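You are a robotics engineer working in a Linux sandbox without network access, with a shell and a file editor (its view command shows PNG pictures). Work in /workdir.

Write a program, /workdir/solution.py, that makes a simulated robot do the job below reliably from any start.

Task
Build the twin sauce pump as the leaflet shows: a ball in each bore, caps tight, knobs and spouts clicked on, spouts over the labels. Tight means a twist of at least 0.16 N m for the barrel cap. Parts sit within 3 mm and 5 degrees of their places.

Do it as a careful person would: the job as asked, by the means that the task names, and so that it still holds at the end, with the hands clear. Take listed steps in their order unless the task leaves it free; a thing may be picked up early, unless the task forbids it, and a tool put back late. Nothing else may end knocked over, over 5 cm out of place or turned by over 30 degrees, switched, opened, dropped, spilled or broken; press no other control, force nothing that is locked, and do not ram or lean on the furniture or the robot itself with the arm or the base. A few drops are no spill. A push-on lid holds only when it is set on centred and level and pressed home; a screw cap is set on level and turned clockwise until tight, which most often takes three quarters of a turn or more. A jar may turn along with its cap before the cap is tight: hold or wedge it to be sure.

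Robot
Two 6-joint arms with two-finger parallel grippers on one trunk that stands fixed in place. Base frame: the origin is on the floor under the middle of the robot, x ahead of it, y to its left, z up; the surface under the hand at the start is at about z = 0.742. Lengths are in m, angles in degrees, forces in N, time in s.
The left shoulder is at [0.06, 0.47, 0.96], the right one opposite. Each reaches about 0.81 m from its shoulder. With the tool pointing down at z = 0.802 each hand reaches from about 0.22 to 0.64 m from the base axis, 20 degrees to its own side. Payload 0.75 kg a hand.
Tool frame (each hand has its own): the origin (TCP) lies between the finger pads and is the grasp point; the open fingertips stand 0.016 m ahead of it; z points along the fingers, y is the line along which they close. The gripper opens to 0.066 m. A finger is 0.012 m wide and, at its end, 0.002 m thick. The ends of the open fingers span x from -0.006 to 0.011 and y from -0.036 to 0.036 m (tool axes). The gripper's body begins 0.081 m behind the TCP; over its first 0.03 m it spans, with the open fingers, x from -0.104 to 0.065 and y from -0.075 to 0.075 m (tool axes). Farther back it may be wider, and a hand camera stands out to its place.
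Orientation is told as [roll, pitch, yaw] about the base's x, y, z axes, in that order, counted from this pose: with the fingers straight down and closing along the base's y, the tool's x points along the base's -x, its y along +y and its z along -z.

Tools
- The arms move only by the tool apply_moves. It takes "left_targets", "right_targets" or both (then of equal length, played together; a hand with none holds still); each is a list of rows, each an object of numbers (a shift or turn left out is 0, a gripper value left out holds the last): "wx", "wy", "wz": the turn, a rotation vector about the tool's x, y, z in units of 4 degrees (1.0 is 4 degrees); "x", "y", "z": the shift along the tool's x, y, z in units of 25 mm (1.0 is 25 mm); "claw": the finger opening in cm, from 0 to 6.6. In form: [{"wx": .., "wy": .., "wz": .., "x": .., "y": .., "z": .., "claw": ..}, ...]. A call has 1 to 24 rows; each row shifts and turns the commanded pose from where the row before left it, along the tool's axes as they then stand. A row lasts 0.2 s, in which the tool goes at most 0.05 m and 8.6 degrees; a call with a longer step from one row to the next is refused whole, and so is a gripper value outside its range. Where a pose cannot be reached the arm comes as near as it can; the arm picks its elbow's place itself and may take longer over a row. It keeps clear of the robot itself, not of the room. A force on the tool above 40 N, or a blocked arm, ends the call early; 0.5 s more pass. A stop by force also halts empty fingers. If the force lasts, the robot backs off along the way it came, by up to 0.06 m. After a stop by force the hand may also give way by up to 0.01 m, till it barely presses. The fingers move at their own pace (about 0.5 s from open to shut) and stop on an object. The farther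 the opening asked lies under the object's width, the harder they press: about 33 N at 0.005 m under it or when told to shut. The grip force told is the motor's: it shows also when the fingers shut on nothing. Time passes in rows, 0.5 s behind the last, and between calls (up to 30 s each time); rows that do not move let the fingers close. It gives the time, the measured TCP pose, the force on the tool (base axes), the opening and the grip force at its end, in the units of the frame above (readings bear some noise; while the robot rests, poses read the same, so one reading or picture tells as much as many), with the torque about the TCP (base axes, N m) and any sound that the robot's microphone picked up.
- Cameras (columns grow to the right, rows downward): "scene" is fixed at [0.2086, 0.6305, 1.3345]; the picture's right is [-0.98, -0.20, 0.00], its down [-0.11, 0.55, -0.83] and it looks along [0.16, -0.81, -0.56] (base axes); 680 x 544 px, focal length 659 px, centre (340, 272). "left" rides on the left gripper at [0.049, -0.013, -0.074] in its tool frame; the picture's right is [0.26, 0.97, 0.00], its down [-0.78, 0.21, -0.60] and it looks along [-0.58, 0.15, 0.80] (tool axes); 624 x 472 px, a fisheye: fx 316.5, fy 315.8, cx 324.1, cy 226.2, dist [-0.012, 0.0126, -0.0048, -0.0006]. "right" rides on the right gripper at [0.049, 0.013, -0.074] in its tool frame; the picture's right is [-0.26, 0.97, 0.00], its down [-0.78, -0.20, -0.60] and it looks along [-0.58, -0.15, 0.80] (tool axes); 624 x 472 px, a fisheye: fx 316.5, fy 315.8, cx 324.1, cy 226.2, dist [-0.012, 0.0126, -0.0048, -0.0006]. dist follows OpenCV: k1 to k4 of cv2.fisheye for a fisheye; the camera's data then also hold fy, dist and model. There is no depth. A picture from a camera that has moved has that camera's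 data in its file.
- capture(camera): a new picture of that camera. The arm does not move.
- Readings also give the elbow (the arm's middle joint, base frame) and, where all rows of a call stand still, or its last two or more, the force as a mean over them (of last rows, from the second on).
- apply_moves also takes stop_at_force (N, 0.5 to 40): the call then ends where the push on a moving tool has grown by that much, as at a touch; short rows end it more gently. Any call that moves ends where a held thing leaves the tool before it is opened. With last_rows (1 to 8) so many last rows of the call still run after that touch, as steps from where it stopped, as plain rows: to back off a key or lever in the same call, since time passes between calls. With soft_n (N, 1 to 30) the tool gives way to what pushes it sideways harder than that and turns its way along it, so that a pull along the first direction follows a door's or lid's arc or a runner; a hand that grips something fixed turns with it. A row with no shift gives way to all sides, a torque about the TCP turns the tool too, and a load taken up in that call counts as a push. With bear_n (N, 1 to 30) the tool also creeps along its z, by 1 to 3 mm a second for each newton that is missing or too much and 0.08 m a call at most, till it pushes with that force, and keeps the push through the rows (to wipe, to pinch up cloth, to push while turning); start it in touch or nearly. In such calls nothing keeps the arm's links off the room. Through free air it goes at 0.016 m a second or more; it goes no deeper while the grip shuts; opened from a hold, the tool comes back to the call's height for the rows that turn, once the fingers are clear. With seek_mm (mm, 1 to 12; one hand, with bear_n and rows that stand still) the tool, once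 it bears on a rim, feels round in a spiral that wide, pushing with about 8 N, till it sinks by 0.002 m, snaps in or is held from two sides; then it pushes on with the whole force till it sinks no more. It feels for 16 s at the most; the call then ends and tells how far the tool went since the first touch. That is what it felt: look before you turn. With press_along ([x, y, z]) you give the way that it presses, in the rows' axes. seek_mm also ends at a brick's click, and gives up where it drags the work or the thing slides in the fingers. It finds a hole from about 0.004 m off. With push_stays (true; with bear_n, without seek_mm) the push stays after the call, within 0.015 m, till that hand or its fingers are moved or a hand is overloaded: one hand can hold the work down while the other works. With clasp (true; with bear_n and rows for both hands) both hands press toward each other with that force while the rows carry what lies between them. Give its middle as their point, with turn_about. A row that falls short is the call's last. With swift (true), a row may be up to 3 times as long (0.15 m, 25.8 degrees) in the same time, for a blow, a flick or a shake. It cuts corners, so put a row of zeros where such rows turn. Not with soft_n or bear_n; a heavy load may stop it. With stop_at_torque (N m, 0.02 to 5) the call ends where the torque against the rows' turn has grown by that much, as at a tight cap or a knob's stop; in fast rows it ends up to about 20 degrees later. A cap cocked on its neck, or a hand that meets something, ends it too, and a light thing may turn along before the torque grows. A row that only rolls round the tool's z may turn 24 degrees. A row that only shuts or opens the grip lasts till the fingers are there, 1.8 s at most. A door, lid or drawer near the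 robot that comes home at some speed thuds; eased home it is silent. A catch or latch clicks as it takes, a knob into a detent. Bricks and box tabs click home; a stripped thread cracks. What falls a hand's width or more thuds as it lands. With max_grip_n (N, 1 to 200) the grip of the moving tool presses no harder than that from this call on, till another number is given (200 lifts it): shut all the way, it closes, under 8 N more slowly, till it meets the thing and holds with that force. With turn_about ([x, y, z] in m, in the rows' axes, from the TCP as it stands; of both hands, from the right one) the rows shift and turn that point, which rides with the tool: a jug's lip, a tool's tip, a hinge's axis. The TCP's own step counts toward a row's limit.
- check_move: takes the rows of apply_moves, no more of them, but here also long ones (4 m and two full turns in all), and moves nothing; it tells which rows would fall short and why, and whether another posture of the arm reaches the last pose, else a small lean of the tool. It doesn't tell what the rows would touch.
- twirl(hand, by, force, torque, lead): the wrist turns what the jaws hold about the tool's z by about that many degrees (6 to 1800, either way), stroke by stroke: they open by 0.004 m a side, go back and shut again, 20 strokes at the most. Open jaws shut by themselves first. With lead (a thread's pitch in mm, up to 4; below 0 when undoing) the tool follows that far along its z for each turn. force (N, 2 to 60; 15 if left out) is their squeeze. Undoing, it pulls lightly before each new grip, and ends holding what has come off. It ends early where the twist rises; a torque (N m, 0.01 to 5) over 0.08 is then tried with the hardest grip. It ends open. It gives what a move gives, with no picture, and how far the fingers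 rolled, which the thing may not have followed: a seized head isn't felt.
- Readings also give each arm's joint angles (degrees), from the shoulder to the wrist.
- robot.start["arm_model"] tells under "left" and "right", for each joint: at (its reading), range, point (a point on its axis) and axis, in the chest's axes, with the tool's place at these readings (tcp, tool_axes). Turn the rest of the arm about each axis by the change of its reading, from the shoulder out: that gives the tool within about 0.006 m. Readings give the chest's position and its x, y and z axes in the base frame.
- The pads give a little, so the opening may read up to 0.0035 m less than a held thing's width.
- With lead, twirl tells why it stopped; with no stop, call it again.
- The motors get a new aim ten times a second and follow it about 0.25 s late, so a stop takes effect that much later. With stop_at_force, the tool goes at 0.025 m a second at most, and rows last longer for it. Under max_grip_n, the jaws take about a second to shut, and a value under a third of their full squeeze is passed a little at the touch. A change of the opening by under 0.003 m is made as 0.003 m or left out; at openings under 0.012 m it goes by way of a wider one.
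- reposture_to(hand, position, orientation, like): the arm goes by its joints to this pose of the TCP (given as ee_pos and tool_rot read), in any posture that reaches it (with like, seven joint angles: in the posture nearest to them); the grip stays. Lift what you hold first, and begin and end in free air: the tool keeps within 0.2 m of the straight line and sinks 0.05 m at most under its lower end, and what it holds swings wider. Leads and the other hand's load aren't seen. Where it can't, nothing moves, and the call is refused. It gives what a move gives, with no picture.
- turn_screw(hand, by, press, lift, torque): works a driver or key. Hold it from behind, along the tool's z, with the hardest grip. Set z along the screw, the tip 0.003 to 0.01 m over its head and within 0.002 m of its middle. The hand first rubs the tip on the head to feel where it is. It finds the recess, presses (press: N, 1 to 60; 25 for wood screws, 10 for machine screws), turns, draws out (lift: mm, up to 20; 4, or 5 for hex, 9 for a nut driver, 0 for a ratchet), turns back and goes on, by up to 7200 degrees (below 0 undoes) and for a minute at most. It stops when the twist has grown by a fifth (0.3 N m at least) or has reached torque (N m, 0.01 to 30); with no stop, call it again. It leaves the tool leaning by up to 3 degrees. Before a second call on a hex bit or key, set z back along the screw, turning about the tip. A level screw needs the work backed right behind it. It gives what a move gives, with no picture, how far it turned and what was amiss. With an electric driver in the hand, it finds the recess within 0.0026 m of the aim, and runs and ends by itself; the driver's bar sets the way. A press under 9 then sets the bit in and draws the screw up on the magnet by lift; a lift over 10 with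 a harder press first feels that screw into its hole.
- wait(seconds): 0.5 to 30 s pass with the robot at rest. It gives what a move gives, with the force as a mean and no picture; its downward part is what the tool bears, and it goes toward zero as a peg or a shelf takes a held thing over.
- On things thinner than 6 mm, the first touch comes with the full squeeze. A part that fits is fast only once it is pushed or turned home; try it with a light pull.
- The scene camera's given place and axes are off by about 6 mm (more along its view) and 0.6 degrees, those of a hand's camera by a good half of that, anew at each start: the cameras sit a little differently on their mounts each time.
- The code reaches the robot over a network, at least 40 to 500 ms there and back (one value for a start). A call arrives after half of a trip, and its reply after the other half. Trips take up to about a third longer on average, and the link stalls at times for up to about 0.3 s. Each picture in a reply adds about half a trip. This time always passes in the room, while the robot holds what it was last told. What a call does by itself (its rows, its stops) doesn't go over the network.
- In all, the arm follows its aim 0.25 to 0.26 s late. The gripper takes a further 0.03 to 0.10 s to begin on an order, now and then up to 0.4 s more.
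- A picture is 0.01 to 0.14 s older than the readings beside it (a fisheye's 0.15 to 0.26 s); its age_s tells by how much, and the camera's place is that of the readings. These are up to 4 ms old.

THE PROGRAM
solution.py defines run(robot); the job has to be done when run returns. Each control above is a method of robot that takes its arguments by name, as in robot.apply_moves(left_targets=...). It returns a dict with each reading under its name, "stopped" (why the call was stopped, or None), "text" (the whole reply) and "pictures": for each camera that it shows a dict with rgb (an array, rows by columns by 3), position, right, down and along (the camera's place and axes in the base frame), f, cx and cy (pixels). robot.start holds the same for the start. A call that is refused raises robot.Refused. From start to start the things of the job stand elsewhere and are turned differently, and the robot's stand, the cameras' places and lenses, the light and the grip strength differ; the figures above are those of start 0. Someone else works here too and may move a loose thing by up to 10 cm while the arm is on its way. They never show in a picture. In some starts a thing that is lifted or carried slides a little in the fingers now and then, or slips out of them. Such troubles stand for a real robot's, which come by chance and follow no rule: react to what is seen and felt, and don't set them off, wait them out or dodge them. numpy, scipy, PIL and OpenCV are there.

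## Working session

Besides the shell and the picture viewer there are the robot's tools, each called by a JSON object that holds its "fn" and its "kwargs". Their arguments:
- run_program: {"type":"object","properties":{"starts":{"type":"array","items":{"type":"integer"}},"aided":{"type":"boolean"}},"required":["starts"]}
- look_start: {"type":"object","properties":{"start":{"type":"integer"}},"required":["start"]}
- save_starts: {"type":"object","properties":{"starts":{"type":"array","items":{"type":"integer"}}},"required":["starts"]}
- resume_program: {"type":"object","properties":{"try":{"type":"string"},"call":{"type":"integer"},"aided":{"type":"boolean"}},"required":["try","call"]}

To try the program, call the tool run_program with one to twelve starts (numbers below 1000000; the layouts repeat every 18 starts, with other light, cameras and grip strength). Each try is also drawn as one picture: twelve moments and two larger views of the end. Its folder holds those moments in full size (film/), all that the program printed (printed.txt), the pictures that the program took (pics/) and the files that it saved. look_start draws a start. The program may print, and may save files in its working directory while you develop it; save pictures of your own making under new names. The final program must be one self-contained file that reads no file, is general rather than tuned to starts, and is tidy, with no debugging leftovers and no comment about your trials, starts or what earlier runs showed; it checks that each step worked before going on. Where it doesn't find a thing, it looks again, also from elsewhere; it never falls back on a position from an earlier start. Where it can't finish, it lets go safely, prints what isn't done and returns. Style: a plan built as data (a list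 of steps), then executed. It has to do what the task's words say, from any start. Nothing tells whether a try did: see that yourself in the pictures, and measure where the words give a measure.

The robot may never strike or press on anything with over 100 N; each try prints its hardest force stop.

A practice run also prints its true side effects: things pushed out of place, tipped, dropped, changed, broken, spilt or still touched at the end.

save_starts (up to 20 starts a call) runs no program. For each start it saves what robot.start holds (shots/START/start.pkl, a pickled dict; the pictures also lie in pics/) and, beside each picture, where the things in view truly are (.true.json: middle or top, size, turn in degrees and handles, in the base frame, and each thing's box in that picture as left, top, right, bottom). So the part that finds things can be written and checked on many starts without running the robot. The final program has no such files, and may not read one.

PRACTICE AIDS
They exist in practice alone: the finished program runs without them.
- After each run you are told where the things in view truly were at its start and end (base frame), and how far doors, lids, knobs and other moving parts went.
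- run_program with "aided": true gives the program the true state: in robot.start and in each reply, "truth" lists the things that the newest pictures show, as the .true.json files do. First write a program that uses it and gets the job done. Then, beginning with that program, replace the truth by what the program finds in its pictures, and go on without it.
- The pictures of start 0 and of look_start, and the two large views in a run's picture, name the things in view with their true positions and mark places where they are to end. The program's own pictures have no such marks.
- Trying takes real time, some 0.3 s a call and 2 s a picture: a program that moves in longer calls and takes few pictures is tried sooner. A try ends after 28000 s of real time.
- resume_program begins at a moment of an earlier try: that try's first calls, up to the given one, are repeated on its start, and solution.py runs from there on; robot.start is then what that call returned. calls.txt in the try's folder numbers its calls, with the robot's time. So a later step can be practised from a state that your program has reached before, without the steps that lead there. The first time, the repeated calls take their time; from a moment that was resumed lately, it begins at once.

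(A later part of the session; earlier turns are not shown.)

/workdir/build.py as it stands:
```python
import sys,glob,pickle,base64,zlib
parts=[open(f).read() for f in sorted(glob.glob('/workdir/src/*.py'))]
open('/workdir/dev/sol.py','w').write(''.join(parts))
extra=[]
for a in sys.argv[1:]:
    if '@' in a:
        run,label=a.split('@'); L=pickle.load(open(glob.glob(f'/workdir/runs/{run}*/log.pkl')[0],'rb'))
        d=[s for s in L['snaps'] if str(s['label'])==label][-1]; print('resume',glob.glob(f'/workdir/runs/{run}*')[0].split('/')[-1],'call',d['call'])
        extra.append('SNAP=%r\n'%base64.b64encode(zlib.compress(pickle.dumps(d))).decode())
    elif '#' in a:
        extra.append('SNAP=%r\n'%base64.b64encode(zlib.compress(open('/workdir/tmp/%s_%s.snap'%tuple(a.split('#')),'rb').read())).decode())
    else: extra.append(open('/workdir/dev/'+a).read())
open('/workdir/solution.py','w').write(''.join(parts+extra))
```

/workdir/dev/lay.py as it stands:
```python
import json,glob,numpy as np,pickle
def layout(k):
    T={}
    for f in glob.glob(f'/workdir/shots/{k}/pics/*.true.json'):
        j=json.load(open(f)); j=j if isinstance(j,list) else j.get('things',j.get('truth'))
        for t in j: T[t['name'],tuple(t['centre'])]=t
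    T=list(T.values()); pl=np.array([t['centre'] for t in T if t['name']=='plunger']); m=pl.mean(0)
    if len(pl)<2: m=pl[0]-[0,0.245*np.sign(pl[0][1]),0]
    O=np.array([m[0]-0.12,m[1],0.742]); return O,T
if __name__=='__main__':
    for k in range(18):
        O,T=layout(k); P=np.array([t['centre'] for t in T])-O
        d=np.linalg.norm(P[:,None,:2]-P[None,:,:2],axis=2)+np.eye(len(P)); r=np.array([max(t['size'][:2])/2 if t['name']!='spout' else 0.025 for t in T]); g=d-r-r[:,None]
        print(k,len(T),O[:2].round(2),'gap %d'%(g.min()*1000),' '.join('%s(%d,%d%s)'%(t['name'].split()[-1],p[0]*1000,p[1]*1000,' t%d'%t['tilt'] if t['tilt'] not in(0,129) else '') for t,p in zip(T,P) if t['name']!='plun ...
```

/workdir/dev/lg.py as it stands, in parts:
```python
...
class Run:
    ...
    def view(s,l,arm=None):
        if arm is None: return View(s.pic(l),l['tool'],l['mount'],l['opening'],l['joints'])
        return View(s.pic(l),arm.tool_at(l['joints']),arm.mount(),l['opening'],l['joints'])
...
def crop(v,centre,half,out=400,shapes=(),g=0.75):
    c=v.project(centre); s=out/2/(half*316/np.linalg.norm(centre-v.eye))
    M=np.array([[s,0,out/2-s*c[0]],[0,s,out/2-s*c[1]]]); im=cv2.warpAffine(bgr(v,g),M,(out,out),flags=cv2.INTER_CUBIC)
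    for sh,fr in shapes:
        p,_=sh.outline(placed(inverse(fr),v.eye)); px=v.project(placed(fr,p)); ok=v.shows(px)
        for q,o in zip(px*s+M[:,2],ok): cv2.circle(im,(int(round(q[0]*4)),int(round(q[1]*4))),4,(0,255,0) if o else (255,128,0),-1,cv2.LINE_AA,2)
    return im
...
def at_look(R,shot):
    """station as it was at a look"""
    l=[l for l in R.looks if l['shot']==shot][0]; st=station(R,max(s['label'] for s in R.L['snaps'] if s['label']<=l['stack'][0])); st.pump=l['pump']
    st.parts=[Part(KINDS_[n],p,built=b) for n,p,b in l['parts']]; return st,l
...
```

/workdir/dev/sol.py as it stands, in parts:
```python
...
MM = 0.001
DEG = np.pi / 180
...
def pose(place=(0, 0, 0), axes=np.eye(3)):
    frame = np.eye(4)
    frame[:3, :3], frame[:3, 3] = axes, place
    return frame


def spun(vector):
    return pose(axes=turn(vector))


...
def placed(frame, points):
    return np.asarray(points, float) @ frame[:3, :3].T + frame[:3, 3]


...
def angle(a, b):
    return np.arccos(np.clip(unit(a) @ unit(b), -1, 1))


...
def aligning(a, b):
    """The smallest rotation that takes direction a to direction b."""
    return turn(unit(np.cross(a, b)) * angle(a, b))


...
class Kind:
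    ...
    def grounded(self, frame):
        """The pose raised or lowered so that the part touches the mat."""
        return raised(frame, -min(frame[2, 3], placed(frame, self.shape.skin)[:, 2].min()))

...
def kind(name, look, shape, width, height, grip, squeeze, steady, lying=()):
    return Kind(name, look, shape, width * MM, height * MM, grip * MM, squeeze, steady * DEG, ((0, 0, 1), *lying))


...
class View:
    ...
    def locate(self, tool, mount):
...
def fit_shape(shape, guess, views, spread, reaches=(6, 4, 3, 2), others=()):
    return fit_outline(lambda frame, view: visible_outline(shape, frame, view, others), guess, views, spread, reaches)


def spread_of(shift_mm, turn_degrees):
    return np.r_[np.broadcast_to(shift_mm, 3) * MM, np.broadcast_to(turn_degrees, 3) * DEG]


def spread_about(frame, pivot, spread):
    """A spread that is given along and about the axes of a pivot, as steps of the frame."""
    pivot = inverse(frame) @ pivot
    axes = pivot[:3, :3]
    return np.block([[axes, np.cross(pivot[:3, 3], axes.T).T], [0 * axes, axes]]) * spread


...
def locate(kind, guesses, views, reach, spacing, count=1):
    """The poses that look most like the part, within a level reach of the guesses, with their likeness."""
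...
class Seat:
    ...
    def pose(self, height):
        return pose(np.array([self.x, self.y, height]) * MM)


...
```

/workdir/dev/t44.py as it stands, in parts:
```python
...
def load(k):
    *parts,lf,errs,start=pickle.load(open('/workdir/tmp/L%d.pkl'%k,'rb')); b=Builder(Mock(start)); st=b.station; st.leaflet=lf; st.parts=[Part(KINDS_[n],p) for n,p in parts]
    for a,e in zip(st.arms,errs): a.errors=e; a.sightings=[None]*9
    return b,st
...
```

```bash
cd /workdir; cat src/i_builder.py
```

```text
# ---------------------------------------------------------------------------------------------
# Building
# ---------------------------------------------------------------------------------------------

HOVER = 26 * MM             # a part waits this far above the place where it first touches
CARRY = 55 * MM             # a part is lifted this high before it is carried off
RETRY_OFFSETS = np.array([(0, 0, 0), (0, 0, 0), (0, 0.8, 0), (0, -0.8, 0), (0.8, 0, 0), (-0.8, 0, 0)]) * MM
# How a part may have slid or hinged in the fingers, along and about the tool's axes.
SLIPS = [np.zeros(6)] + [sign * spread_of(*slip) for sign in (-1, 1) for slip in
                         (((5, 0, 0), 0), ((0, 0, 5), 0), ((0, 0, 12), 0), (0, (0, 8, 0)), (0, (0, 18, 0)))]
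SPOUT_TURNS = np.array([0, 7, -7, 14, -14, 21, -21, 30, -30]) * DEG
HELD_FORCES, TOP_FORCES = (8, 12, 16, 19, 22, 24, 24), (5, 10, 15, 19, 22, 25, 27)
SCREW_FORCE = 11
PITCH = 3 * MM
# Twists on a cap as the wrist reads them (N m), with up to 0.15 of its own friction in them.
FREE_TWIST, FIRM_TWIST, HARD_TWIST = 0.2, 0.31, 0.42


@dataclass(frozen=True)
class Seat:
    """A part's place on the pump, with the heights of its foot there."""
    kind: Kind
    x: float
    y: float
    entries: tuple      # where it has to find a hole or a rod
    rest: float         # where it comes to rest when it is set on
    home: float         # where it is in the end
    base: object = None     # the seat of a loose part that it comes to lie on

    def pose(self, height):
        return pose(np.array([self.x, self.y, height]) * MM)


class Builder:
    """Takes the parts, builds them in and checks them."""

    def __init__(self, robot):
        self.station = Station(robot)
        self.arms = self.station.arms
        self.held = self.bound_for = None       # the part in the jaws, and the seat that it is fetched for
        self.seated = {}            # the part on each seat
        self.fastened = set()
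        self.doubted = set()        # seats that need another look

    # Handling a part

    def grasp(self, arm, part, tool):
        """Comes down round a part from above and shuts the jaws on it."""
        kind = part.kind
        arm.jaws(gape(kind))
        arm.approach(raised(tool, part.top + 8 * MM - part.place[2]), HOLD, 10 * MM)
        arm.lower(tool, HOLD, 9 * MM, 7 * MM)
        if arm.height(HOLD) > placed(tool, HOLD)[2] + (2.5 if kind is BALL else 4.5) * MM:
            raise Trouble(f"the fingers do not get down beside the {kind.name}")
        self.shut(arm, part)

    def shut(self, arm, part):
        arm.jaws(0, part.kind.squeeze)
        if not self.holds(arm, part):
            raise Trouble(f"the jaws miss the {part.kind.name}")
        load = inverse(arm.tool) @ part.pose
        arm.load = pose(-placed(load, part.kind.grip * Z)[1] * Y) @ load

    def holds(self, arm, part):
        return -4 * MM < arm.opening - part.kind.width < 2 * MM

    def take(self, arm, part, grip):
        """Looks at a part and takes it; False if it lies so differently that the grip has to be chosen anew."""
        expected = part.pose
        arm.jaws(gape(part.kind, 15 * MM))
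        self.station.go(arm, raised(expected @ grip, part.top + OVER - part.place[2]))
        if not self.station.sight(part, arm.look()) and not part.sure:
            self.station.parts.remove(part)
            self.station.seek(part.kind, part.middle, part.tumbled)
            return False
        change = between(expected @ grip, part.pose @ grip)
        if np.linalg.norm(change[:3]) > 6 * MM or np.linalg.norm(change[3:]) > 7 * DEG:
            return False
        part.sure = False
        self.grasp(arm, part, part.pose @ grip)
        self.held = part
        arm.rise(arm.load[:3, 3], CARRY + part.pose[2, 3])
        return True

    def measure(self, arm, part, base=None):
        """Finds in a picture how the held part sits in the fingers, where the pump is and whether a base is on it."""
        kind, station, view = part.kind, self.station, arm.look()
        if not self.holds(arm, part):
            raise Trouble(f"the {kind.name} has slipped")
        if kind is not BALL:
            frame, hold = arm.tool @ arm.load, arm.tool @ pose(HOLD)

            def fitted(guess, spread, reaches):
                return fit_shape(kind.shape, guess, [view], spread_about(guess, hold, spread), reaches, station.others(part))

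            guesses = [hold @ nudge(slip) @ inverse(hold) @ frame for slip in SLIPS]
            guesses += [frame @ spun(by * Z) for by in SPOUT_TURNS[1:] if kind is SPOUT]
            guesses += [frame @ pose(by * MM * Z) for by in (20, 30, 40) if kind is PLUNGER]
            kept = fitted(frame, spread_of((1.2, 0.3, 0.8), (0.5, 1.5, 1.5)), (5, 4, 3, 2, 2))
            slid = max((fitted(guess, spread_of((2.5, 0.4, 2.5), (0.7, 5, 4)), (10, 8, 6, 4, 3, 2, 2)) for guess in guesses),
                       key=lambda fit: fit.match)
            fit = slid if slid.match > kept.match + (0.25 if kind.shape.ragged else 0.1) else kept
            if fit.match < 0.4:
                raise Trouble(f"the {kind.name} sits askew in the fingers")
            arm.load = inverse(arm.tool) @ fit.pose
        lay, part.pose = part.pose, arm.tool @ arm.load
        station.track_pump(view)
        if base and self.sits(base, base.home, view) is False:
            self.doubted.add(base)
        part.pose = lay

    def hover(self, arm, part, goal, base=None):
        """Carries the held part to a pose and measures it there."""
        self.station.go(arm, goal @ inverse(arm.load), part)
        self.measure(arm, part, base)

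    def release(self, arm, part, top):
        """Opens the jaws and lifts them clear of what reaches up to the top."""
        arm.jaws(gape(part.kind, 5 * MM))
        self.held = arm.load = None
        arm.rise(HOLD, top + OVER - 8 * MM)

    def put_down(self, arm, part, goal):
        """Puts the held part on the table. One that is still tilted is rolled onto its foot."""
        kind, tilt = part.kind, angle(goal[:3, 2], Z)
        goal = kind.grounded(goal)
        self.hover(arm, part, raised(goal, 35 * MM))
        tool, foot = goal @ inverse(arm.load), arm.load[:3, 3]
        arm.approach(raised(tool, 8 * MM), foot)
        arm.lower(raised(tool, -1 * MM), foot, 5 * MM, 4 * MM, steered=False)
        part.pose = arm.tool @ arm.load
        if tilt < 15 * DEG:
            part.pose = levelled(part.pose)
        elif tilt < kind.steady + 12 * DEG:
            self.roll_up(arm, part)
        part.pose, part.tumbled = kind.grounded(part.pose), part.tumbled or tilt > 15 * DEG
        self.release(arm, part, part.top)

    def roll_up(self, arm, part):
        """Loosens the grip till the part hinges in it, and leads it over its rim onto its foot."""
        up = part.pose[:3, 2]
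        hinge = unit(np.cross(up, Z))
        rim = part.pose[:3, 3] + part.kind.width / 2 * np.cross(up, hinge)
        arm.jaws(0, 4)
        start = arm.tool_at(arm.wish)
        reach = placed(arm.tool, HOLD) - rim
        turns = np.linspace(0, part.tilt - 8 * DEG, 10)[1:]
        arm.follow([arm.joints_for(pose(turn(hinge * by) @ reach - reach - MM * Z) @ start) for by in turns], rest=1)
        part.pose = pose(rim) @ spun(hinge * part.tilt) @ pose(-rim) @ part.pose

    def set_aside(self, arm, part):
        """Lifts the held part clear and puts it back on the table where it was, or else upright on a free spot."""
        kind, room, foot = part.kind, self.station.room(part), arm.load[:3, 3]
        arm.rise(foot, max(arm.height(foot), room.summit(placed(arm.tool, foot), kind.width / 2) + HOVER))
        goals = [spot.frame @ spun(heading * Z) for spot in self.station.spots(room, kind, 0) for heading in HEADINGS]
        goals += [part.pose] if abs((kind.grounded(part.pose) - part.pose)[2, 3]) < 6 * MM else []
        costs = [effort(arm, room, kind, goal @ inverse(arm.load), 35 * MM) + 5 * np.linalg.norm((goal - part.pose)[:3, 3])
                 for goal in goals]
        if min(costs) == np.inf:
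            raise Trouble(f"there is no place to put the {kind.name}")
        self.put_down(arm, part, goals[np.argmin(costs)])

    def let_go(self, arm):
        """Sets down whatever is in the jaws right where it is, opens them and lifts them clear."""
        if self.held and arm.opening > 3 * MM:
            with suppress(Trouble):
                arm.lower(raised(arm.tool_at(arm.wish), 8 * MM - arm.height(HOLD)), HOLD, 8 * MM, 3 * MM, 6 * MM, steered=False)
        self.held = arm.load = None
        arm.jaws(min(max(arm.opening + 12 * MM, 30 * MM), WIDEST))
        place = placed(arm.tool, HOLD)
        arm.rise(HOLD, max(place[2], self.station.room().summit(place, 30 * MM) + OVER))

    def recover(self):
        """After trouble, gets the hand empty and clear, and finds the pump and a lost part again."""
        station, arm, seat = self.station, self.station.working, self.bound_for
        if arm is None:
            return
        if arm.force:
            arm.bear(HOLD, 0)
        if self.held and self.holds(arm, self.held):
            with suppress(Trouble):
                self.set_aside(arm, self.held)
        place, lost = placed(arm.tool, HOLD), self.held
        if lost:
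            station.parts.remove(lost)
        self.let_go(arm)
        station.review_pump()
        if lost and seat and np.hypot(*(place - placed(station.pump @ seat.pose(0), 0 * Z))[:2]) < 25 * MM:
            station.parts.append(lost)
            self.seat(lost, seat, seat.pose(seat.rest))
            if self.confirm(seat, seat.home if lost.kind is BALL else seat.rest):
                return
            station.parts.remove(self.seated.pop(seat))
        if lost and not (lost.kind is PLUNGER and station.bears_out(lost)):     # it may have dropped back into its holder
            station.seek(lost.kind, place, tumbled=True)

    # Getting a part to the pump

    def loose(self, seat):
        """The loose parts that fit a seat, those on its own side first."""
        parts = [part for part in self.station.parts if part.kind is seat.kind and not part.built]
        return sorted(parts, key=lambda part: -part.place[1] * seat.y)

    def site(self, room, seat):
        part = Part(seat.kind, self.station.pump @ seat.pose(seat.rest))
        return Site.of(room, part, (seat.entries[0] - seat.rest) * MM + HOVER)

    def next_move(self, part, seat):
        """The move that brings a part to its seat or nearer to that, and whether it is the last one."""
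        room, kind = self.station.room(part), part.kind
        start, end = Site.finest(room, part, self.arms), self.site(room, seat)
        if part.lying:
            spots = self.station.spots(room, kind, np.hypot(kind.grip, kind.width / 2))
            move, onward = righting(self.arms, start, spots, onward_to(self.arms, end)), onward_to_righting(self.arms)
        else:
            spots = self.station.spots(room, kind, kind.grip)
            move, onward = direct(self.arms, start, end), onward_to(self.arms, end)
        best = cheapest([move, relay(self.arms, start, spots, onward)]) if move.cost > RELAY_COST + 1.5 else move
        return best, best is move and not part.lying

    def carry_out(self, part, move):
        """Takes the part as the move says; gives the pose that it is to go to, or None."""
        grip = inverse(part.pose) @ move.taking
        if not self.take(move.arm, part, grip):
            return None
        goal = move.setting @ inverse(grip)
        if part.kind is BALL:
            upright = levelled(goal, BALL.grip * Z)
            move.arm.load, goal = move.arm.load @ inverse(goal) @ upright, upright
        return goal

    def fetch(self, seat):
        """Takes a part so that it can go to the seat, by way of the table where that is needed."""
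        part = None
        for _ in range(10):
            if not self.loose(seat):
                self.station.seek(seat.kind, self.station.pump[:3, 3], tumbled=True)
            for part in sorted(self.loose(seat), key=lambda other: other is not part):
                move, last = self.next_move(part, seat)
                if move.cost < np.inf:
                    break
            else:
                self.station.parts = [part for part in self.station.parts if not (part.tumbled and part.kind is seat.kind)]
                raise Trouble(f"no hand gets at the {seat.kind.name}")
            goal = self.carry_out(part, move)
            if goal is not None and last:
                return move.arm, part, inverse(self.station.pump) @ goal
            if goal is not None:
                self.put_down(move.arm, part, goal)
        raise Trouble(f"the {seat.kind.name} does not come to hand")

    def slide_on(self, arm, part, seat, on_pump):
        """Lowers the held part from above its seat; tells whether it has gone on."""
        foot, arm.snapped = arm.load[:3, 3], False

        def tool(height):
            return raised(self.station.pump @ on_pump, (max(height, seat.rest) - seat.rest) * MM) @ inverse(arm.load)

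        arm.approach(tool(seat.entries[0] + 3), foot, 5 * MM)
        if all(arm.lower(tool(entry + 3), foot, 12 * MM, 6 * MM) and arm.lower(tool(entry - 4), foot, 3.5 * MM, 4 * MM)
               for entry in seat.entries):
            arm.lower(tool(seat.rest), foot, 12 * MM, 5 * MM, steered=False)
        if part.kind is BALL or arm.height(foot) > (seat.rest + 4) * MM:
            return self.holds(arm, part) and arm.height(foot) < (seat.rest + 4) * MM
        self.measure(arm, part)
        frame = arm.tool @ arm.load
        return frame[2, 3] < (seat.rest + 4.5) * MM and angle(frame[:3, 2], Z) < 8 * DEG

    def insert(self, seat):
        """Fetches a part and lowers it onto its seat; the hand still holds it there."""
        station, base = self.station, seat.base
        if base and (base in self.doubted or base not in self.seated):
            self.set_on(base)
            base = None
        self.bound_for = seat
        arm, part, on_pump = self.fetch(seat)
        for offset in RETRY_OFFSETS:
            self.hover(arm, part, raised(station.pump @ on_pump, (seat.entries[0] - seat.rest) * MM + HOVER), base)
            if base in self.doubted:
                raise Trouble(f"the {base.kind.name} is not seen on its rod")
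            if effort(arm, station.room(part), part.kind, station.pump @ on_pump @ inverse(arm.load), 0) == np.inf:
                break
            if self.slide_on(arm, part, seat, pose(offset) @ on_pump):
                self.seat(part, seat, on_pump)
                return arm, part
            arm.rise(arm.load[:3, 3], seat.entries[0] * MM + HOVER)
        raise Trouble(f"the {seat.kind.name} does not go on")

    def seat(self, part, seat, on_pump):
        part.pose, part.built, part.tumbled = self.station.pump @ on_pump, True, False
        self.seated[seat], self.held, self.bound_for = part, None, None

    def column(self, seat):
        """The height of all that stands on a seat's place."""
        return max(seat.entries[0] * MM, self.seated[seat].top)

    def skew(self, seat):
        """How far a spout points aside from its label."""
        return abs(yaw(inverse(self.station.pump) @ self.seated[seat].pose)) if seat.kind is SPOUT else 0

    # Fastening

    def press(self, arm, seat, point, forces):
        """Presses straight down, harder and harder, till the part snaps in or the fingers slide on it."""
        start = arm.tool
        for force in forces:
            if not arm.snapped and arm.height(point) > placed(start, point)[2] - 3.5 * MM:
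                arm.steer(start, point)
                arm.bear(point, force)
        arm.bear(point, 0)
        if arm.snapped:
            self.fastened.add(seat)
            self.seated[seat].pose[2, 3] = seat.home * MM

    def press_held(self, arm, seat):
        """Presses the held part home and lets go of it."""
        part = self.seated[seat]
        if part.kind is SPOUT:
            self.square(arm, part)
        self.press(arm, seat, arm.load[:3, 3], HELD_FORCES)
        self.release(arm, part, self.column(seat))

    def press_on_top(self, seat):
        """Presses a part home with the low edges of the fingertips, one on each side of its middle."""
        part = self.seated[seat]
        top, opening = (21 * MM, 20 * MM) if part.kind is SPOUT else (part.kind.height, 12 * MM)
        site = Site(self.station.room(part), part.kind, part.pose @ pose((top + 5 * MM) * Z), 40 * MM)
        headings = (0, len(HEADINGS) // 2) if part.kind is SPOUT else range(len(HEADINGS))
        move = cheapest(Move(strain(lean) + site.efforts(arm, lean)[k], arm, site.tool(k, lean))
                        for lean in LEANS[1:9] for arm in self.arms for k in headings)
        if move.cost == np.inf:
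            raise Trouble(f"no hand gets on top of the {part.kind.name}")
        arm, edge = move.arm, min(np.array(FINGER_TIP[:2]) * MM, key=lambda corner: placed(move.taking, corner)[2])
        goal = pose(placed(part.pose, top * Z) - placed(move.taking, edge)) @ move.taking
        self.station.go(arm, raised(goal, 40 * MM))
        arm.jaws(opening)
        arm.snapped = False
        arm.approach(raised(goal, 5 * MM), edge, 10 * MM)
        arm.lower(raised(goal, -3 * MM), edge, 4 * MM, 4 * MM, steered=False)
        self.press(arm, seat, edge, TOP_FORCES)
        arm.rise(HOLD, self.column(seat) + OVER)

    def retake(self, seat):
        """Takes hold of a part that lies loose on its seat; gives the arm."""
        station, part = self.station, self.seated[seat]
        move = direct(self.arms, Site.of(station.room(part), part), self.site(station.room(part), seat))
        if move.cost == np.inf:
            raise Trouble(f"no hand gets at the {part.kind.name}")
        move.arm.jaws(gape(part.kind))
        station.go(move.arm, raised(move.taking, part.top + OVER - part.place[2]))
        self.grasp(move.arm, part, move.taking)
        move.arm.snapped = False
        return move.arm

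    def square(self, arm, part):
        """Turns the held spout on its outlet till it is square with the pump."""
        for _ in range(4):
            skew = yaw(inverse(self.station.pump) @ arm.tool @ arm.load)
            if abs(skew) < 1.5 * DEG:
                return
            arm.swivel(arm.load[:3, 3], -skew)
            self.measure(arm, part)

    def stroke(self, arm, axis, span):
        """Turns the held cap clockwise under a push; gives how far it turned and whether it came tight."""
        bias = arm.bias.copy()
        arm.bear(HOLD, SCREW_FORCE)
        centre, turned, twists, tight = arm.tool, 0, [FREE_TWIST], False
        while turned < span - DEG and not tight:
            step = min(span - turned, (15 if twists[-1] < FREE_TWIST else 5) * DEG)
            if np.hypot(*(placed(arm.tool, axis) - placed(centre, axis))[:2]) > 2 * MM:
                arm.steer(swivelled(centre, axis, -turned), axis)
            arm.swivel(axis, -step, max(0, placed(arm.tool_at(arm.wish), axis)[2] - arm.height(axis)))
            turned += step
            twists.append(arm.torque)
            tight = twists[-1] > HARD_TWIST or min(twists[-3:]) > FIRM_TWIST
        arm.wish, arm.bias = arm.joints, bias       # the hand eases off right where it is, lest it drag the pump
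        arm.bear(HOLD, 0)
        return turned, tight

    def tighten(self, seat):
        """Screws a cap down stroke by stroke, till it is tight."""
        station, part = self.station, self.seated[seat]
        over = self.column(seat) + 15 * MM - part.place[2]
        site = Site.of(station.room(part), part, over)
        arm, lean, indices = longest_stroke(self.arms, site)
        if arm is None:
            raise Trouble(f"no hand can turn the {part.kind.name}")
        axis = HOLD if lean else HOLD * Z       # an upright hand turns by its last joint alone
        first = pose(axes=site.tool(indices[0], lean)[:3, :3]) @ pose(-axis)
        arm.jaws(gape(part.kind, 8 * MM))
        station.go(arm, raised(pose(part.place) @ first, over))
        total = 0
        while total < 1200 * DEG:
            view = arm.look()
            station.track_pump(view)
            station.track_by(part, view)
            self.grasp(arm, part, pose(part.place) @ first)
            turned, tight = self.stroke(arm, axis, (len(indices) - 1) * HEADINGS[1])
            total += turned
            part.pose[2, 3] = max(seat.home * MM, part.pose[2, 3] - turned / (2 * np.pi) * PITCH)
            arm.jaws(gape(part.kind, 8 * MM))
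            arm.load = None
            if tight:
                arm.rise(HOLD, self.column(seat) + 20 * MM)
                self.fastened.add(seat)
                return
            lifted = raised(pose(part.place) @ first, 18 * MM)
            backs = np.linspace(-turned, 0, int(turned / HEADINGS[1]) + 2)
            arm.follow([arm.joints_for(swivelled(lifted, axis, by)) for by in backs], rest=3)
        raise Trouble(f"the {part.kind.name} does not get tight")

    # Checking

    def inspect(self, seat, height):
        """Pictures of a seat: first from where the hand is, then from other sides."""
        station, place = self.station, placed(self.station.pump @ seat.pose(height), seat.kind.shape.middle)
        if seat.kind is BALL:
            yield from filter(None, (station.peer_down(place, distance) for distance in (0.2, 0.23)))
            return
        if station.working:
            yield station.working.look()
        yield from filter(None, (station.peer(place, 0.2, lean * DEG) for lean in (10, 30)))

    def sits(self, seat, height, view):
        """Whether the picture shows the part on its seat at this height; None if the seat is hidden."""
        part, guess = self.seated[seat], self.station.pump @ seat.pose(height)
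        if part.kind is BALL:
            rim = (BARREL_TOP, 15) if seat.x == BARREL_X else (OUTLET_TOP, 10.2)
            return ball_in_bore(view, self.station.pump @ seat.pose(0), *np.array(rim) * MM)
        others = self.station.others(part)
        fit = max((fit_shape(part.kind.shape, guess @ spun(by * Z), [view], spread_of((1, 1, 2), (1, 1, 4)), (8, 6, 4, 3, 2, 2), others)
                   for by in (SPOUT_TURNS if part.kind is SPOUT else [0])), key=lambda fit: fit.match)
        if fit.count < 30:
            return None
        if fit.match < 0.45 or fit.pose[2, 3] > guess[2, 3] + (3 if seat in self.fastened else 5) * MM:
            return False
        if part.kind is SPOUT and np.linalg.inv(fit.firmness)[5, 5] > (0.85 * DEG) ** 2:
            return None
        part.pose = guess @ spun(yaw(inverse(guess) @ fit.pose) * Z) if part.kind is SPOUT else guess
        return True

    def confirm(self, seat, height):
        """Looks, from several sides if need be, whether the part is on its seat at this height."""
        believed = seat in self.fastened
        for view in self.inspect(seat, height):
            self.station.track_pump(view)
            verdict = self.sits(seat, height, view)
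            if verdict:
                return True
            believed &= verdict is None
        return believed

    def check(self, seat, height):
        """Makes sure of a seat. A part that isn't seen there counts as loose again; a fastened one the second time."""
        station, part = self.station, self.seated[seat]
        doubted = seat in self.doubted
        self.doubted.discard(seat)
        if self.confirm(seat, height):
            return
        if part.kind is BALL:
            try:
                station.seek(BALL, part.middle, tumbled=False)
            except Trouble:
                return          # it is nowhere else, so it is in the bore
            station.parts.remove(self.seated.pop(seat))
        elif seat in self.fastened and not doubted:
            self.doubted.add(seat)
        else:
            self.fastened.discard(seat)
            self.seated.pop(seat).built = False
        raise Trouble(f"the {part.kind.name} is not seen in its place")

    # The steps

    def get_ready(self, seats):
        self.station.survey([seat.kind for seat in seats if seat.kind is not PLUNGER])

    def make_room(self, seats):
        """Brings forward the parts that the pump will hem in once it has grown."""
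        station = self.station
        planned = [Part(seat.kind, station.pump @ seat.pose(seat.home)) for seat in seats]
        order = {seat.kind: k for k, seat in enumerate(seats) if seat.kind is not PLUNGER}
        for part in [part for part in station.parts if part.kind in order and not part.built]:
            last = order[part.kind]
            for _ in range(3):
                if part not in station.parts:
                    break
                start = Site.finest(station.room(part), part, self.arms)
                later = station.room(part, *[other for other in station.parts if other.kind is PLUNGER], planned=planned[:last])
                if Site.of(later, part).easiest(self.arms).cost <= start.easiest(self.arms).cost + RELAY_COST:
                    break
                spots = station.spots(station.room(part, planned=planned[:last]), part.kind, part.kind.grip)
                move = relay(self.arms, start, spots, onward_to(self.arms, self.site(later, seats[last])))
                goal = self.carry_out(part, move) if move.cost < np.inf else None
                if goal is not None:
                    self.put_down(move.arm, part, goal)

    def set_on(self, seat):
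        if seat not in self.seated:
            arm, part = self.insert(seat)
            self.release(arm, part, self.column(seat))
        self.check(seat, seat.home)

    def click_on(self, seat):
        if seat not in self.seated:
            self.press_held(self.insert(seat)[0], seat)
        if seat not in self.fastened:
            self.check(seat, seat.rest)
            if self.skew(seat) > 2 * DEG:
                self.press_held(self.retake(seat), seat)
        if seat not in self.fastened:
            self.press_on_top(seat)
        self.check(seat, seat.home)
        if seat not in self.fastened:
            raise Trouble(f"the {seat.kind.name} does not click")
        if self.skew(seat) > 5 * DEG:
            print(f"The {seat.kind.name} has clicked on {self.skew(seat) / DEG:.0f} degrees askew.")

    def screw_on(self, seat):
        if seat not in self.seated:
            arm, part = self.insert(seat)
            self.release(arm, part, self.column(seat))
            self.check(seat, seat.rest)
        if seat not in self.fastened:
            self.tighten(seat)
        if not self.confirm(seat, seat.home):
            self.fastened.remove(seat)
            self.check(seat, seat.rest)
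            raise Trouble(f"the {seat.kind.name} is not screwed down")

    def finish(self, _):
        if self.station.working:
            self.station.park(self.station.working)
```

```bash
cd /workdir; python3 build.py; cd dev; time python3 b11.py plunger true
```

```text
113 40 p NO t95/95 e4 90:0.45 || 113 64 p NO t95/95 e15 90:0.48
113 82 p NO t95/95 e15 90:0.41 || 113 100 p ok t96/95 e1 90:0.61
113 101 t ok t97/95 e0 90:0.73 || 200 42 p ok t96/95 e0 90:0.57
200 43 t ok t98/95 e2 0:0.21 90:0.54 || 200 45 t ok t94/95 e3 90:0.57
207 64 p NO t95/95 e6 90:0.32 || 207 81 p NO t95/95 e4 90:0.35
207 100 p NO t95/95 e2 90:0.33 || 207 117 p NO t95/95 e4 90:0.32
207 133 p NO t95/95 e4 90:0.36 || 207 150 p NO t95/95 e6 90:0.32
207 178 p NO t95/95 e0 90:0.34 || 214 42 p NO t95/95 e4 90:0.39
214 66 p NO t95/95 e1 90:0.43 || 214 74 p NO t95/95 e4 90:0.40
214 91 p NO t95/95 e4 90:0.38 || 214 108 p NO t95/95 e4 90:0.44
214 125 p NO t95/95 e4 90:0.35 || 214 142 p NO t95/95 e4 90:0.43
216 52 p NO t95/95 e2 90:0.42 || 216 69 p NO t95/95 e0 90:0.40
216 87 p NO t95/95 e2 90:0.40 || 216 104 p NO t95/95 e3 90:0.43
216 121 p NO t95/95 e3 90:0.39 || 216 139 p NO t95/95 e2 90:0.48
216 157 p NO t95/95 e2 90:0.37 || 216 175 p NO t95/95 e2 90:0.47
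real	0m16.449s
user	0m16.851s
sys	0m0.304s
```

View /workdir/tmp/a.png

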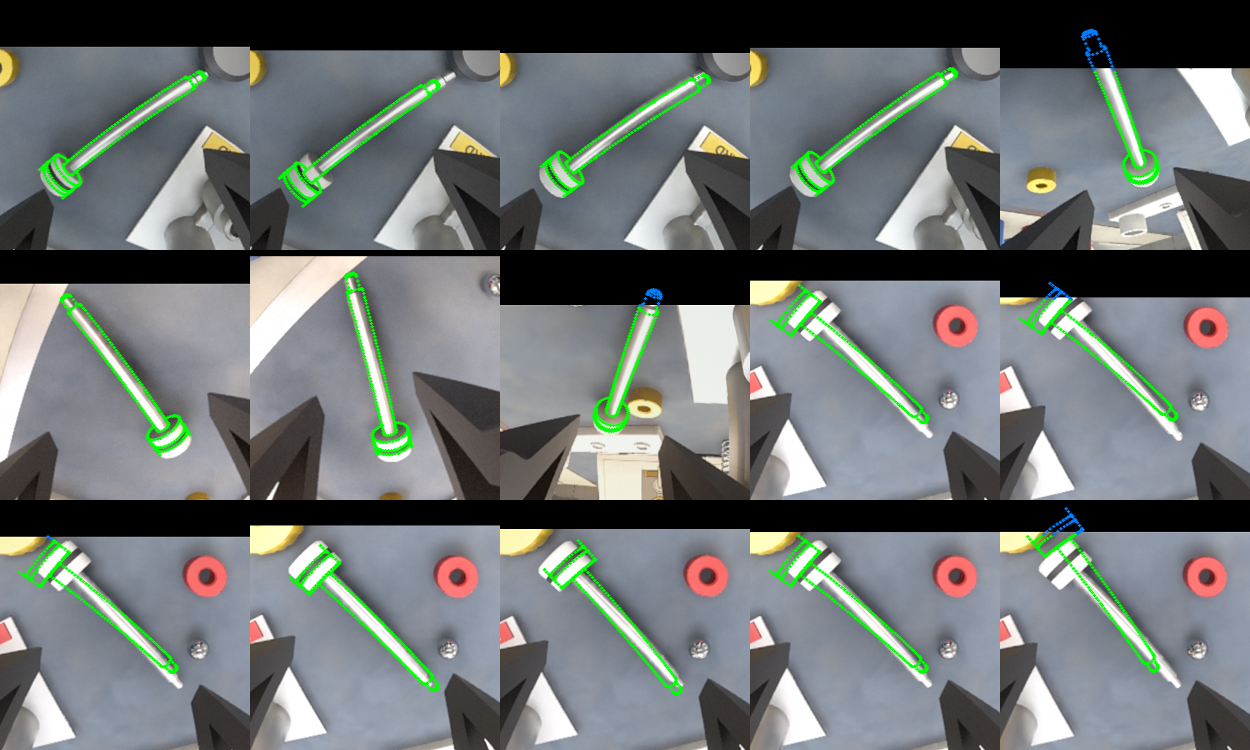

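```bash
cd /workdir/dev; cat lg.py | head -80; cat ed.py
```

```text
from sol import *
import pickle,glob,ut,time
np.set_printoptions(precision=1,suppress=True,linewidth=220)
class FR: pass
class Run:
    def __init__(s,name):
        s.dir=sorted(glob.glob(f'/workdir/runs/{name}*' if name[-1]!='/' else f'/workdir/runs/{name[:-1]}'))[0]; s.L=pickle.load(open(s.dir+'/log.pkl','rb'))
        s.files=sorted([f for f in glob.glob(s.dir+'/pics/*.png')],key=lambda f:int(f.split('/')[-1].split('_')[0]))
        s.files=s.files[len(s.files)-sum(c[0]=='capture' for c in s.L['calls']):]
        s.looks=s.L['looks']; s.calls=s.L['calls']; s.notes=s.L['notes']
    def arm(s,h):
        r=FR(); r.start=s.L.get('start0',s.L['start']); a=Arm(r,h)
        for n,x,k in s.notes:
            if x[0]=='errors' and x[1]==h: a.errors=x[2]
        return a
    def pic(s,l): return {**l['cam'],'rgb':cv2.imread(s.files[l['shot']-1])[:,:,::-1].copy()}
    def view(s,l,arm=None):
        if arm is None: return View(s.pic(l),l['tool'],l['mount'],l['opening'],l['joints'])
        return View(s.pic(l),arm.tool_at(l['joints']),arm.mount(),l['opening'],l['joints'])
def bgr(v,g=0.75): return np.ascontiguousarray((255*(v.rgb[:,:,::-1]/255.)**g).astype(np.uint8))
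def crop(v,centre,half,out=400,shapes=(),g=0.75):
    c=v.project(centre); s=out/2/(half*316/np.linalg.norm(centre-v.eye))
    M=np.array([[s,0,out/2-s*c[0]],[0,s,out/2-s*c[1]]]); im=cv2.warpAffine(bgr(v,g),M,(out,out),flags=cv2.INTER_CUBIC)
    for sh,fr in shapes:
        p,_=sh.outline(placed(inverse(fr),v.eye)); px=v.project(placed(fr,p)); ok=v.shows(px)
        for q,o in zip(px*s+M[:,2],ok): cv2.circle(im,(int(round(q[0]*4)),int(round(q[1]*4))),4,(0,255,0) if o else (255,128,0),-1,cv2.LINE_AA,2)
    return im
def rows_to(frame,rows):
    out=[]
    for r in rows:
        frame=frame@nudge(np.array([r.get(k,0)*0.025 for k in 'xyz']+[r.get(k,0)*4*DEG for k in('wx','wy','wz')])); out.append(frame)
    return out
def trace(R,h):
    a=R.arm(h); aim=a.aim; out=[]
    for i,(n,kw,d) in enumerate(R.calls):
        if h+'_targets' in kw:
            fr=rows_to(aim,kw[h+'_targets']); aim=fr[-1]; a.note(d)
            out.append((i,a.solve(aim),a.joints.copy(),d,len(fr)))
            if d['stopped']: aim=a.read
    return out
def arms007(name):
    R=Run(name); E=pickle.load(open('/workdir/dev/E007.pkl','rb')); A={}
    for h in('left','right'): A[h]=R.arm(h); A[h].errors=E[name,h]
    return R,A
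def groups(name,tag):
    R,A=arms007(name); G={}
    for l in R.looks:
        if l['tag']==tag: G.setdefault(tuple(l['truth'][1]),(l['truth'][0],[]))[1].append(R.view(l,A[l['hand']]))
    return [(np.array(c),t,vs) for c,(t,vs) in G.items()]
def mosaic(vs,z=0,xr=(-0.3,0.32),yr=(-0.42,0.42),res=0.001,grid=0.05):
    xs=np.arange(xr[1],xr[0],-res); ys=np.arange(yr[1],yr[0],-res); P=np.stack(np.meshgrid(xs,ys,[z],indexing='ij'),-1)[:,:,0]
    best=np.zeros(P.shape[:2]); im=np.zeros(P.shape,np.uint8)
    for v in vs:
        px=v.project(P); d=np.linalg.norm(P-v.eye,axis=2); q=v.shows(px)*(v.eye[2]/d)**3/d
        c=cv2.remap(bgr(v),px[...,0].astype(np.float32),px[...,1].astype(np.float32),cv2.INTER_CUBIC); im[q>best]=c[q>best]; best=np.maximum(best,q)
    for x in np.arange(np.ceil(xr[0]/grid)*grid,xr[1],grid):
        for y in np.arange(np.ceil(yr[0]/grid)*grid,yr[1],grid): cv2.drawMarker(im,(int(round((yr[1]-y)/res)),int(round((xr[1]-x)/res))),(0,255,0),0,5)
        cv2.putText(im,'%d'%round(x*1000),(0,int((xr[1]-x)/res)),0,0.4,(0,255,0),1)
    for y in np.arange(np.ceil(yr[0]/grid)*grid,yr[1],grid): cv2.putText(im,'%d'%round(y*1000),(int((yr[1]-y)/res)-12,im.shape[0]-4),0,0.4,(0,255,0),1)
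    return im
KINDS_={k.name:k for k in [BALL,SPOUT,PLUNGER,SPRING,KNOB,*CAPS.values(),*COLLARS.values()]}
def station(R,label):
    d=[s for s in R.L['snaps'] if str(s['label'])==str(label)][-1]; r=FR(); r.start=d['start']; st=Station(r)
    for a,s in zip(st.arms,d['arms']): vars(a).update(s); a.sightings=[None]*9
    vars(st).update({k:v for k,v in d.get('station',{}).items() if k in('leaflet','pump')}); st.parts=[Part(**{**p,'kind':KINDS_[p['kind']]}) for p in d['parts']]; return st
import lay
SURVEYS={**{k:'010_start%d'%k for k in(0,3,5)},**{k:'027_start%d'%k for k in(1,2,4,6,7,8,9,12,13,14,15,16)}}
def survey(k):
    name=SURVEYS[k]; R=Run(name+'/'); A={h:R.arm(h) for h in('left','right')}
    vs=[R.view(l,A[l['hand']]) for l in R.looks if l['tag']=='cal']; O,T=lay.layout(k)
    return R,A,vs,[(t['name'],np.array(t['centre'])-O,t) for t in T]
def at_look(R,shot):
    """station as it was at a look"""
    l=[l for l in R.looks if l['shot']==shot][0]; st=station(R,max(s['label'] for s in R.L['snaps'] if s['label']<=l['stack'][0])); st.pump=l['pump']
    st.parts=[Part(KINDS_[n],p,built=b) for n,p,b in l['parts']]; return st,l
def origin(R):
    T=[t for l in R.looks[:30] for t in (l['truth'] or []) if t['name']=='plunger']; P={round(t['centre'][1],2):t['centre'] for t in T}; P=np.array(list(P.values()))
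    return np.array([P[:,0].mean()-0.12,(P[:,1].max()+P[:,1].min())/2,0.742])
def truths(R,l,word):
    O=origin(R); return [((np.array(t['centre'])-O)/MM,t['tilt']) for t in l['truth'] or [] if word in t['name']]
def edit(p,*pairs):
    p='/workdir/'+p; s=open(p).read()
    for a,b in zip(pairs[::2],pairs[1::2]):
        assert s.count(a)==1,(s.count(a),a)
        s=s.replace(a,b)
    open(p,'w').write(s)
def between(p,a,b,new):
    p='/workdir/'+p; s=open(p).read(); assert s.count(a)==1,(s.count(a),a); i=s.index(a); j=s.index(b,i+1) if b else len(s)
    open(p,'w').write(s[:i]+new+s[j:])
```

```bash
cd /workdir/dev; cat > b12.py <<'E'
# brute-force best fits on lying parts, large crops
from lg import *
import sys,sol
word=sys.argv[1]; pick=[int(a) for a in sys.argv[2:]]
C=pickle.load(open('../tmp/close_%s.pkl'%word,'rb')); C=[c for c in C if c[6]<25 and c[5]>30]; print(len(C))
ims=[];raw=[]
for k in pick:
    name,shot,how,i,p,tilt,e=C[k]; R=Run(name+'/'); st,l=at_look(R,shot); v=R.view(l); part=st.parts[i]; kind=part.kind; shape=kind.shape
    ups=[u for u in kind.ups if abs(angle(np.array(u,float),Z)/DEG-tilt)<12]
    rest=kind.grounded(pose(axes=aligning(np.array(ups[0],float),Z))@pose(-shape.middle))
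    g=[pose(p*MM*[1,1,0])@spun(h*DEG*Z)@rest for h in range(0,360,3)]
    L=locate(kind,g,[v],10*MM,1*MM,30)
    fits=[fit_shape(shape,f,[v],spread_about(f,pose(placed(f,shape.middle)),spread_of((2,2,1),(3,3,3))),(6,4,3,2,2)) for m,f in L]
    j=int(np.argmax([f.match for f in fits])); f=fits[j]
    print(name,shot,'like %.2f rank %d like %.2f match %.2f n %d'%(L[0][0],j,L[j][0],f.match,f.count),'first match %.2f'%fits[0].match,placed(f.pose,shape.middle)/MM-p)
    c=placed(f.pose,shape.middle if word!='plunger' else 25*MM*Z); half=shape.span*1.2 if word!='plunger' else 0.035
    ims.append(crop(v,c,half,400,[(shape,f.pose)])); raw.append(crop(v,c,half,400))
cv2.imwrite('../tmp/a.png',np.vstack([np.hstack(ims),np.hstack(raw)]))
E
python3 b12.py plunger 3 10 17 24
```

```text
30
044_start113 100 like 0.79 rank 1 like 0.75 match 0.64 n 228 first match 0.61 [ 0.7 -0.8 -0.7]
044_start207 100 like 0.81 rank 3 like 0.66 match 0.53 n 230 first match 0.52 [-7.  -2.9  0.7]
044_start214 74 like 0.78 rank 0 like 0.78 match 0.60 n 224 first match 0.60 [-0.2  0.8 -0.7]
044_start216 87 like 0.68 rank 1 like 0.66 match 0.68 n 230 first match 0.67 [-0.6  0.3 -0.2]
```

View /workdir/tmp/a.png

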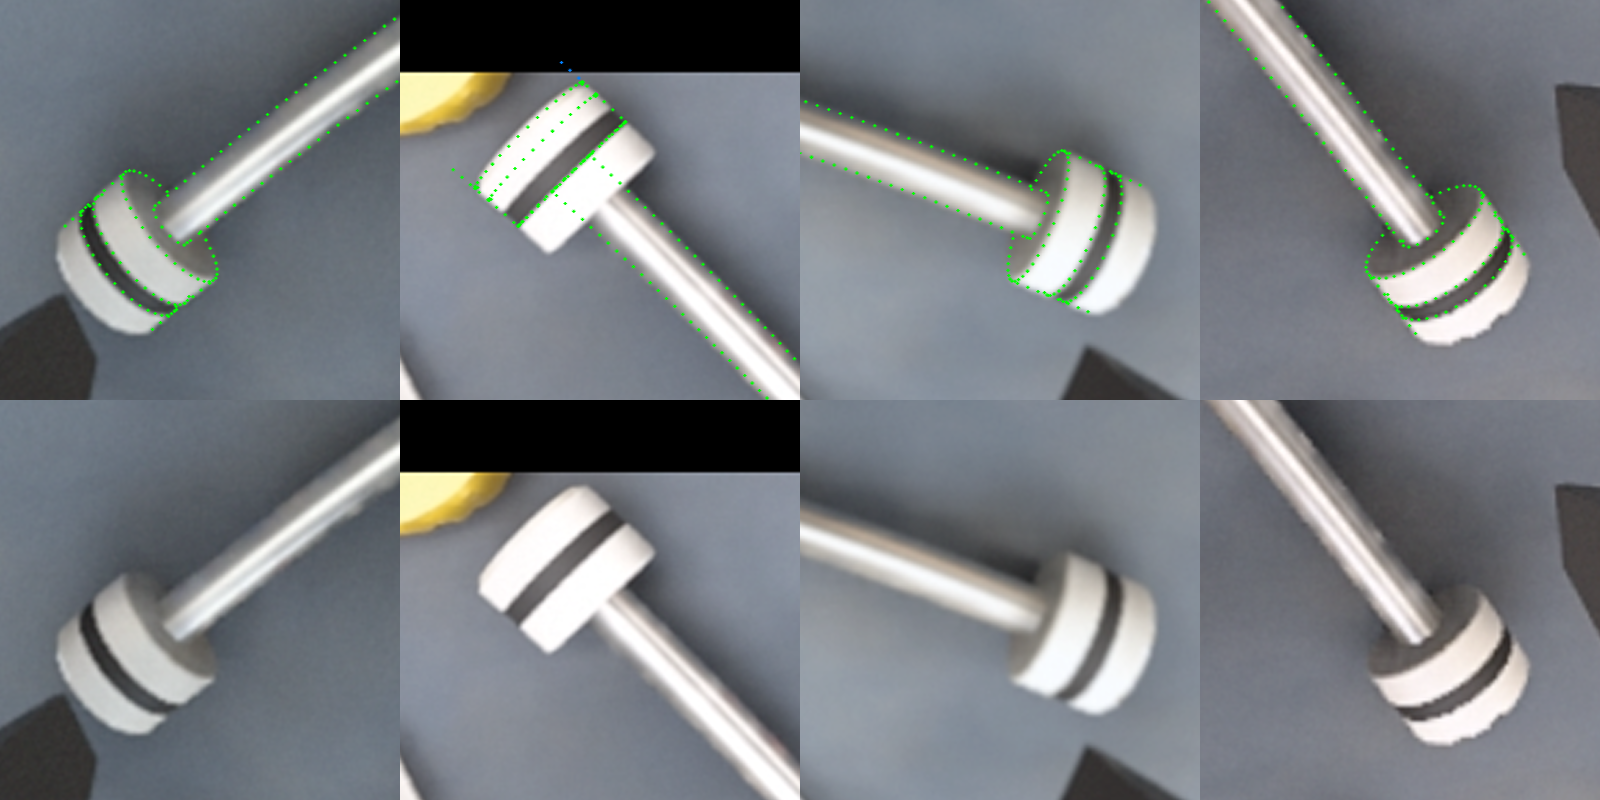

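```bash
cd /workdir/dev; python3 b12.py knob 0 3 7 12
```

```text
18
044_start113 181 like 0.66 rank 2 like 0.65 match 0.80 n 123 first match 0.79 [-0.1 -0.4 -1.1]
044_start200 127 like 0.66 rank 3 like 0.62 match 0.82 n 102 first match 0.79 [-0.4 -0.1 -1. ]
044_start200 193 like 0.59 rank 11 like 0.47 match 0.71 n 115 first match 0.69 [-0.2  0.  -0.7]
044_start210 198 like 0.55 rank 19 like 0.54 match 0.81 n 115 first match 0.30 [ 0.5 -0.4 -1.7]
```

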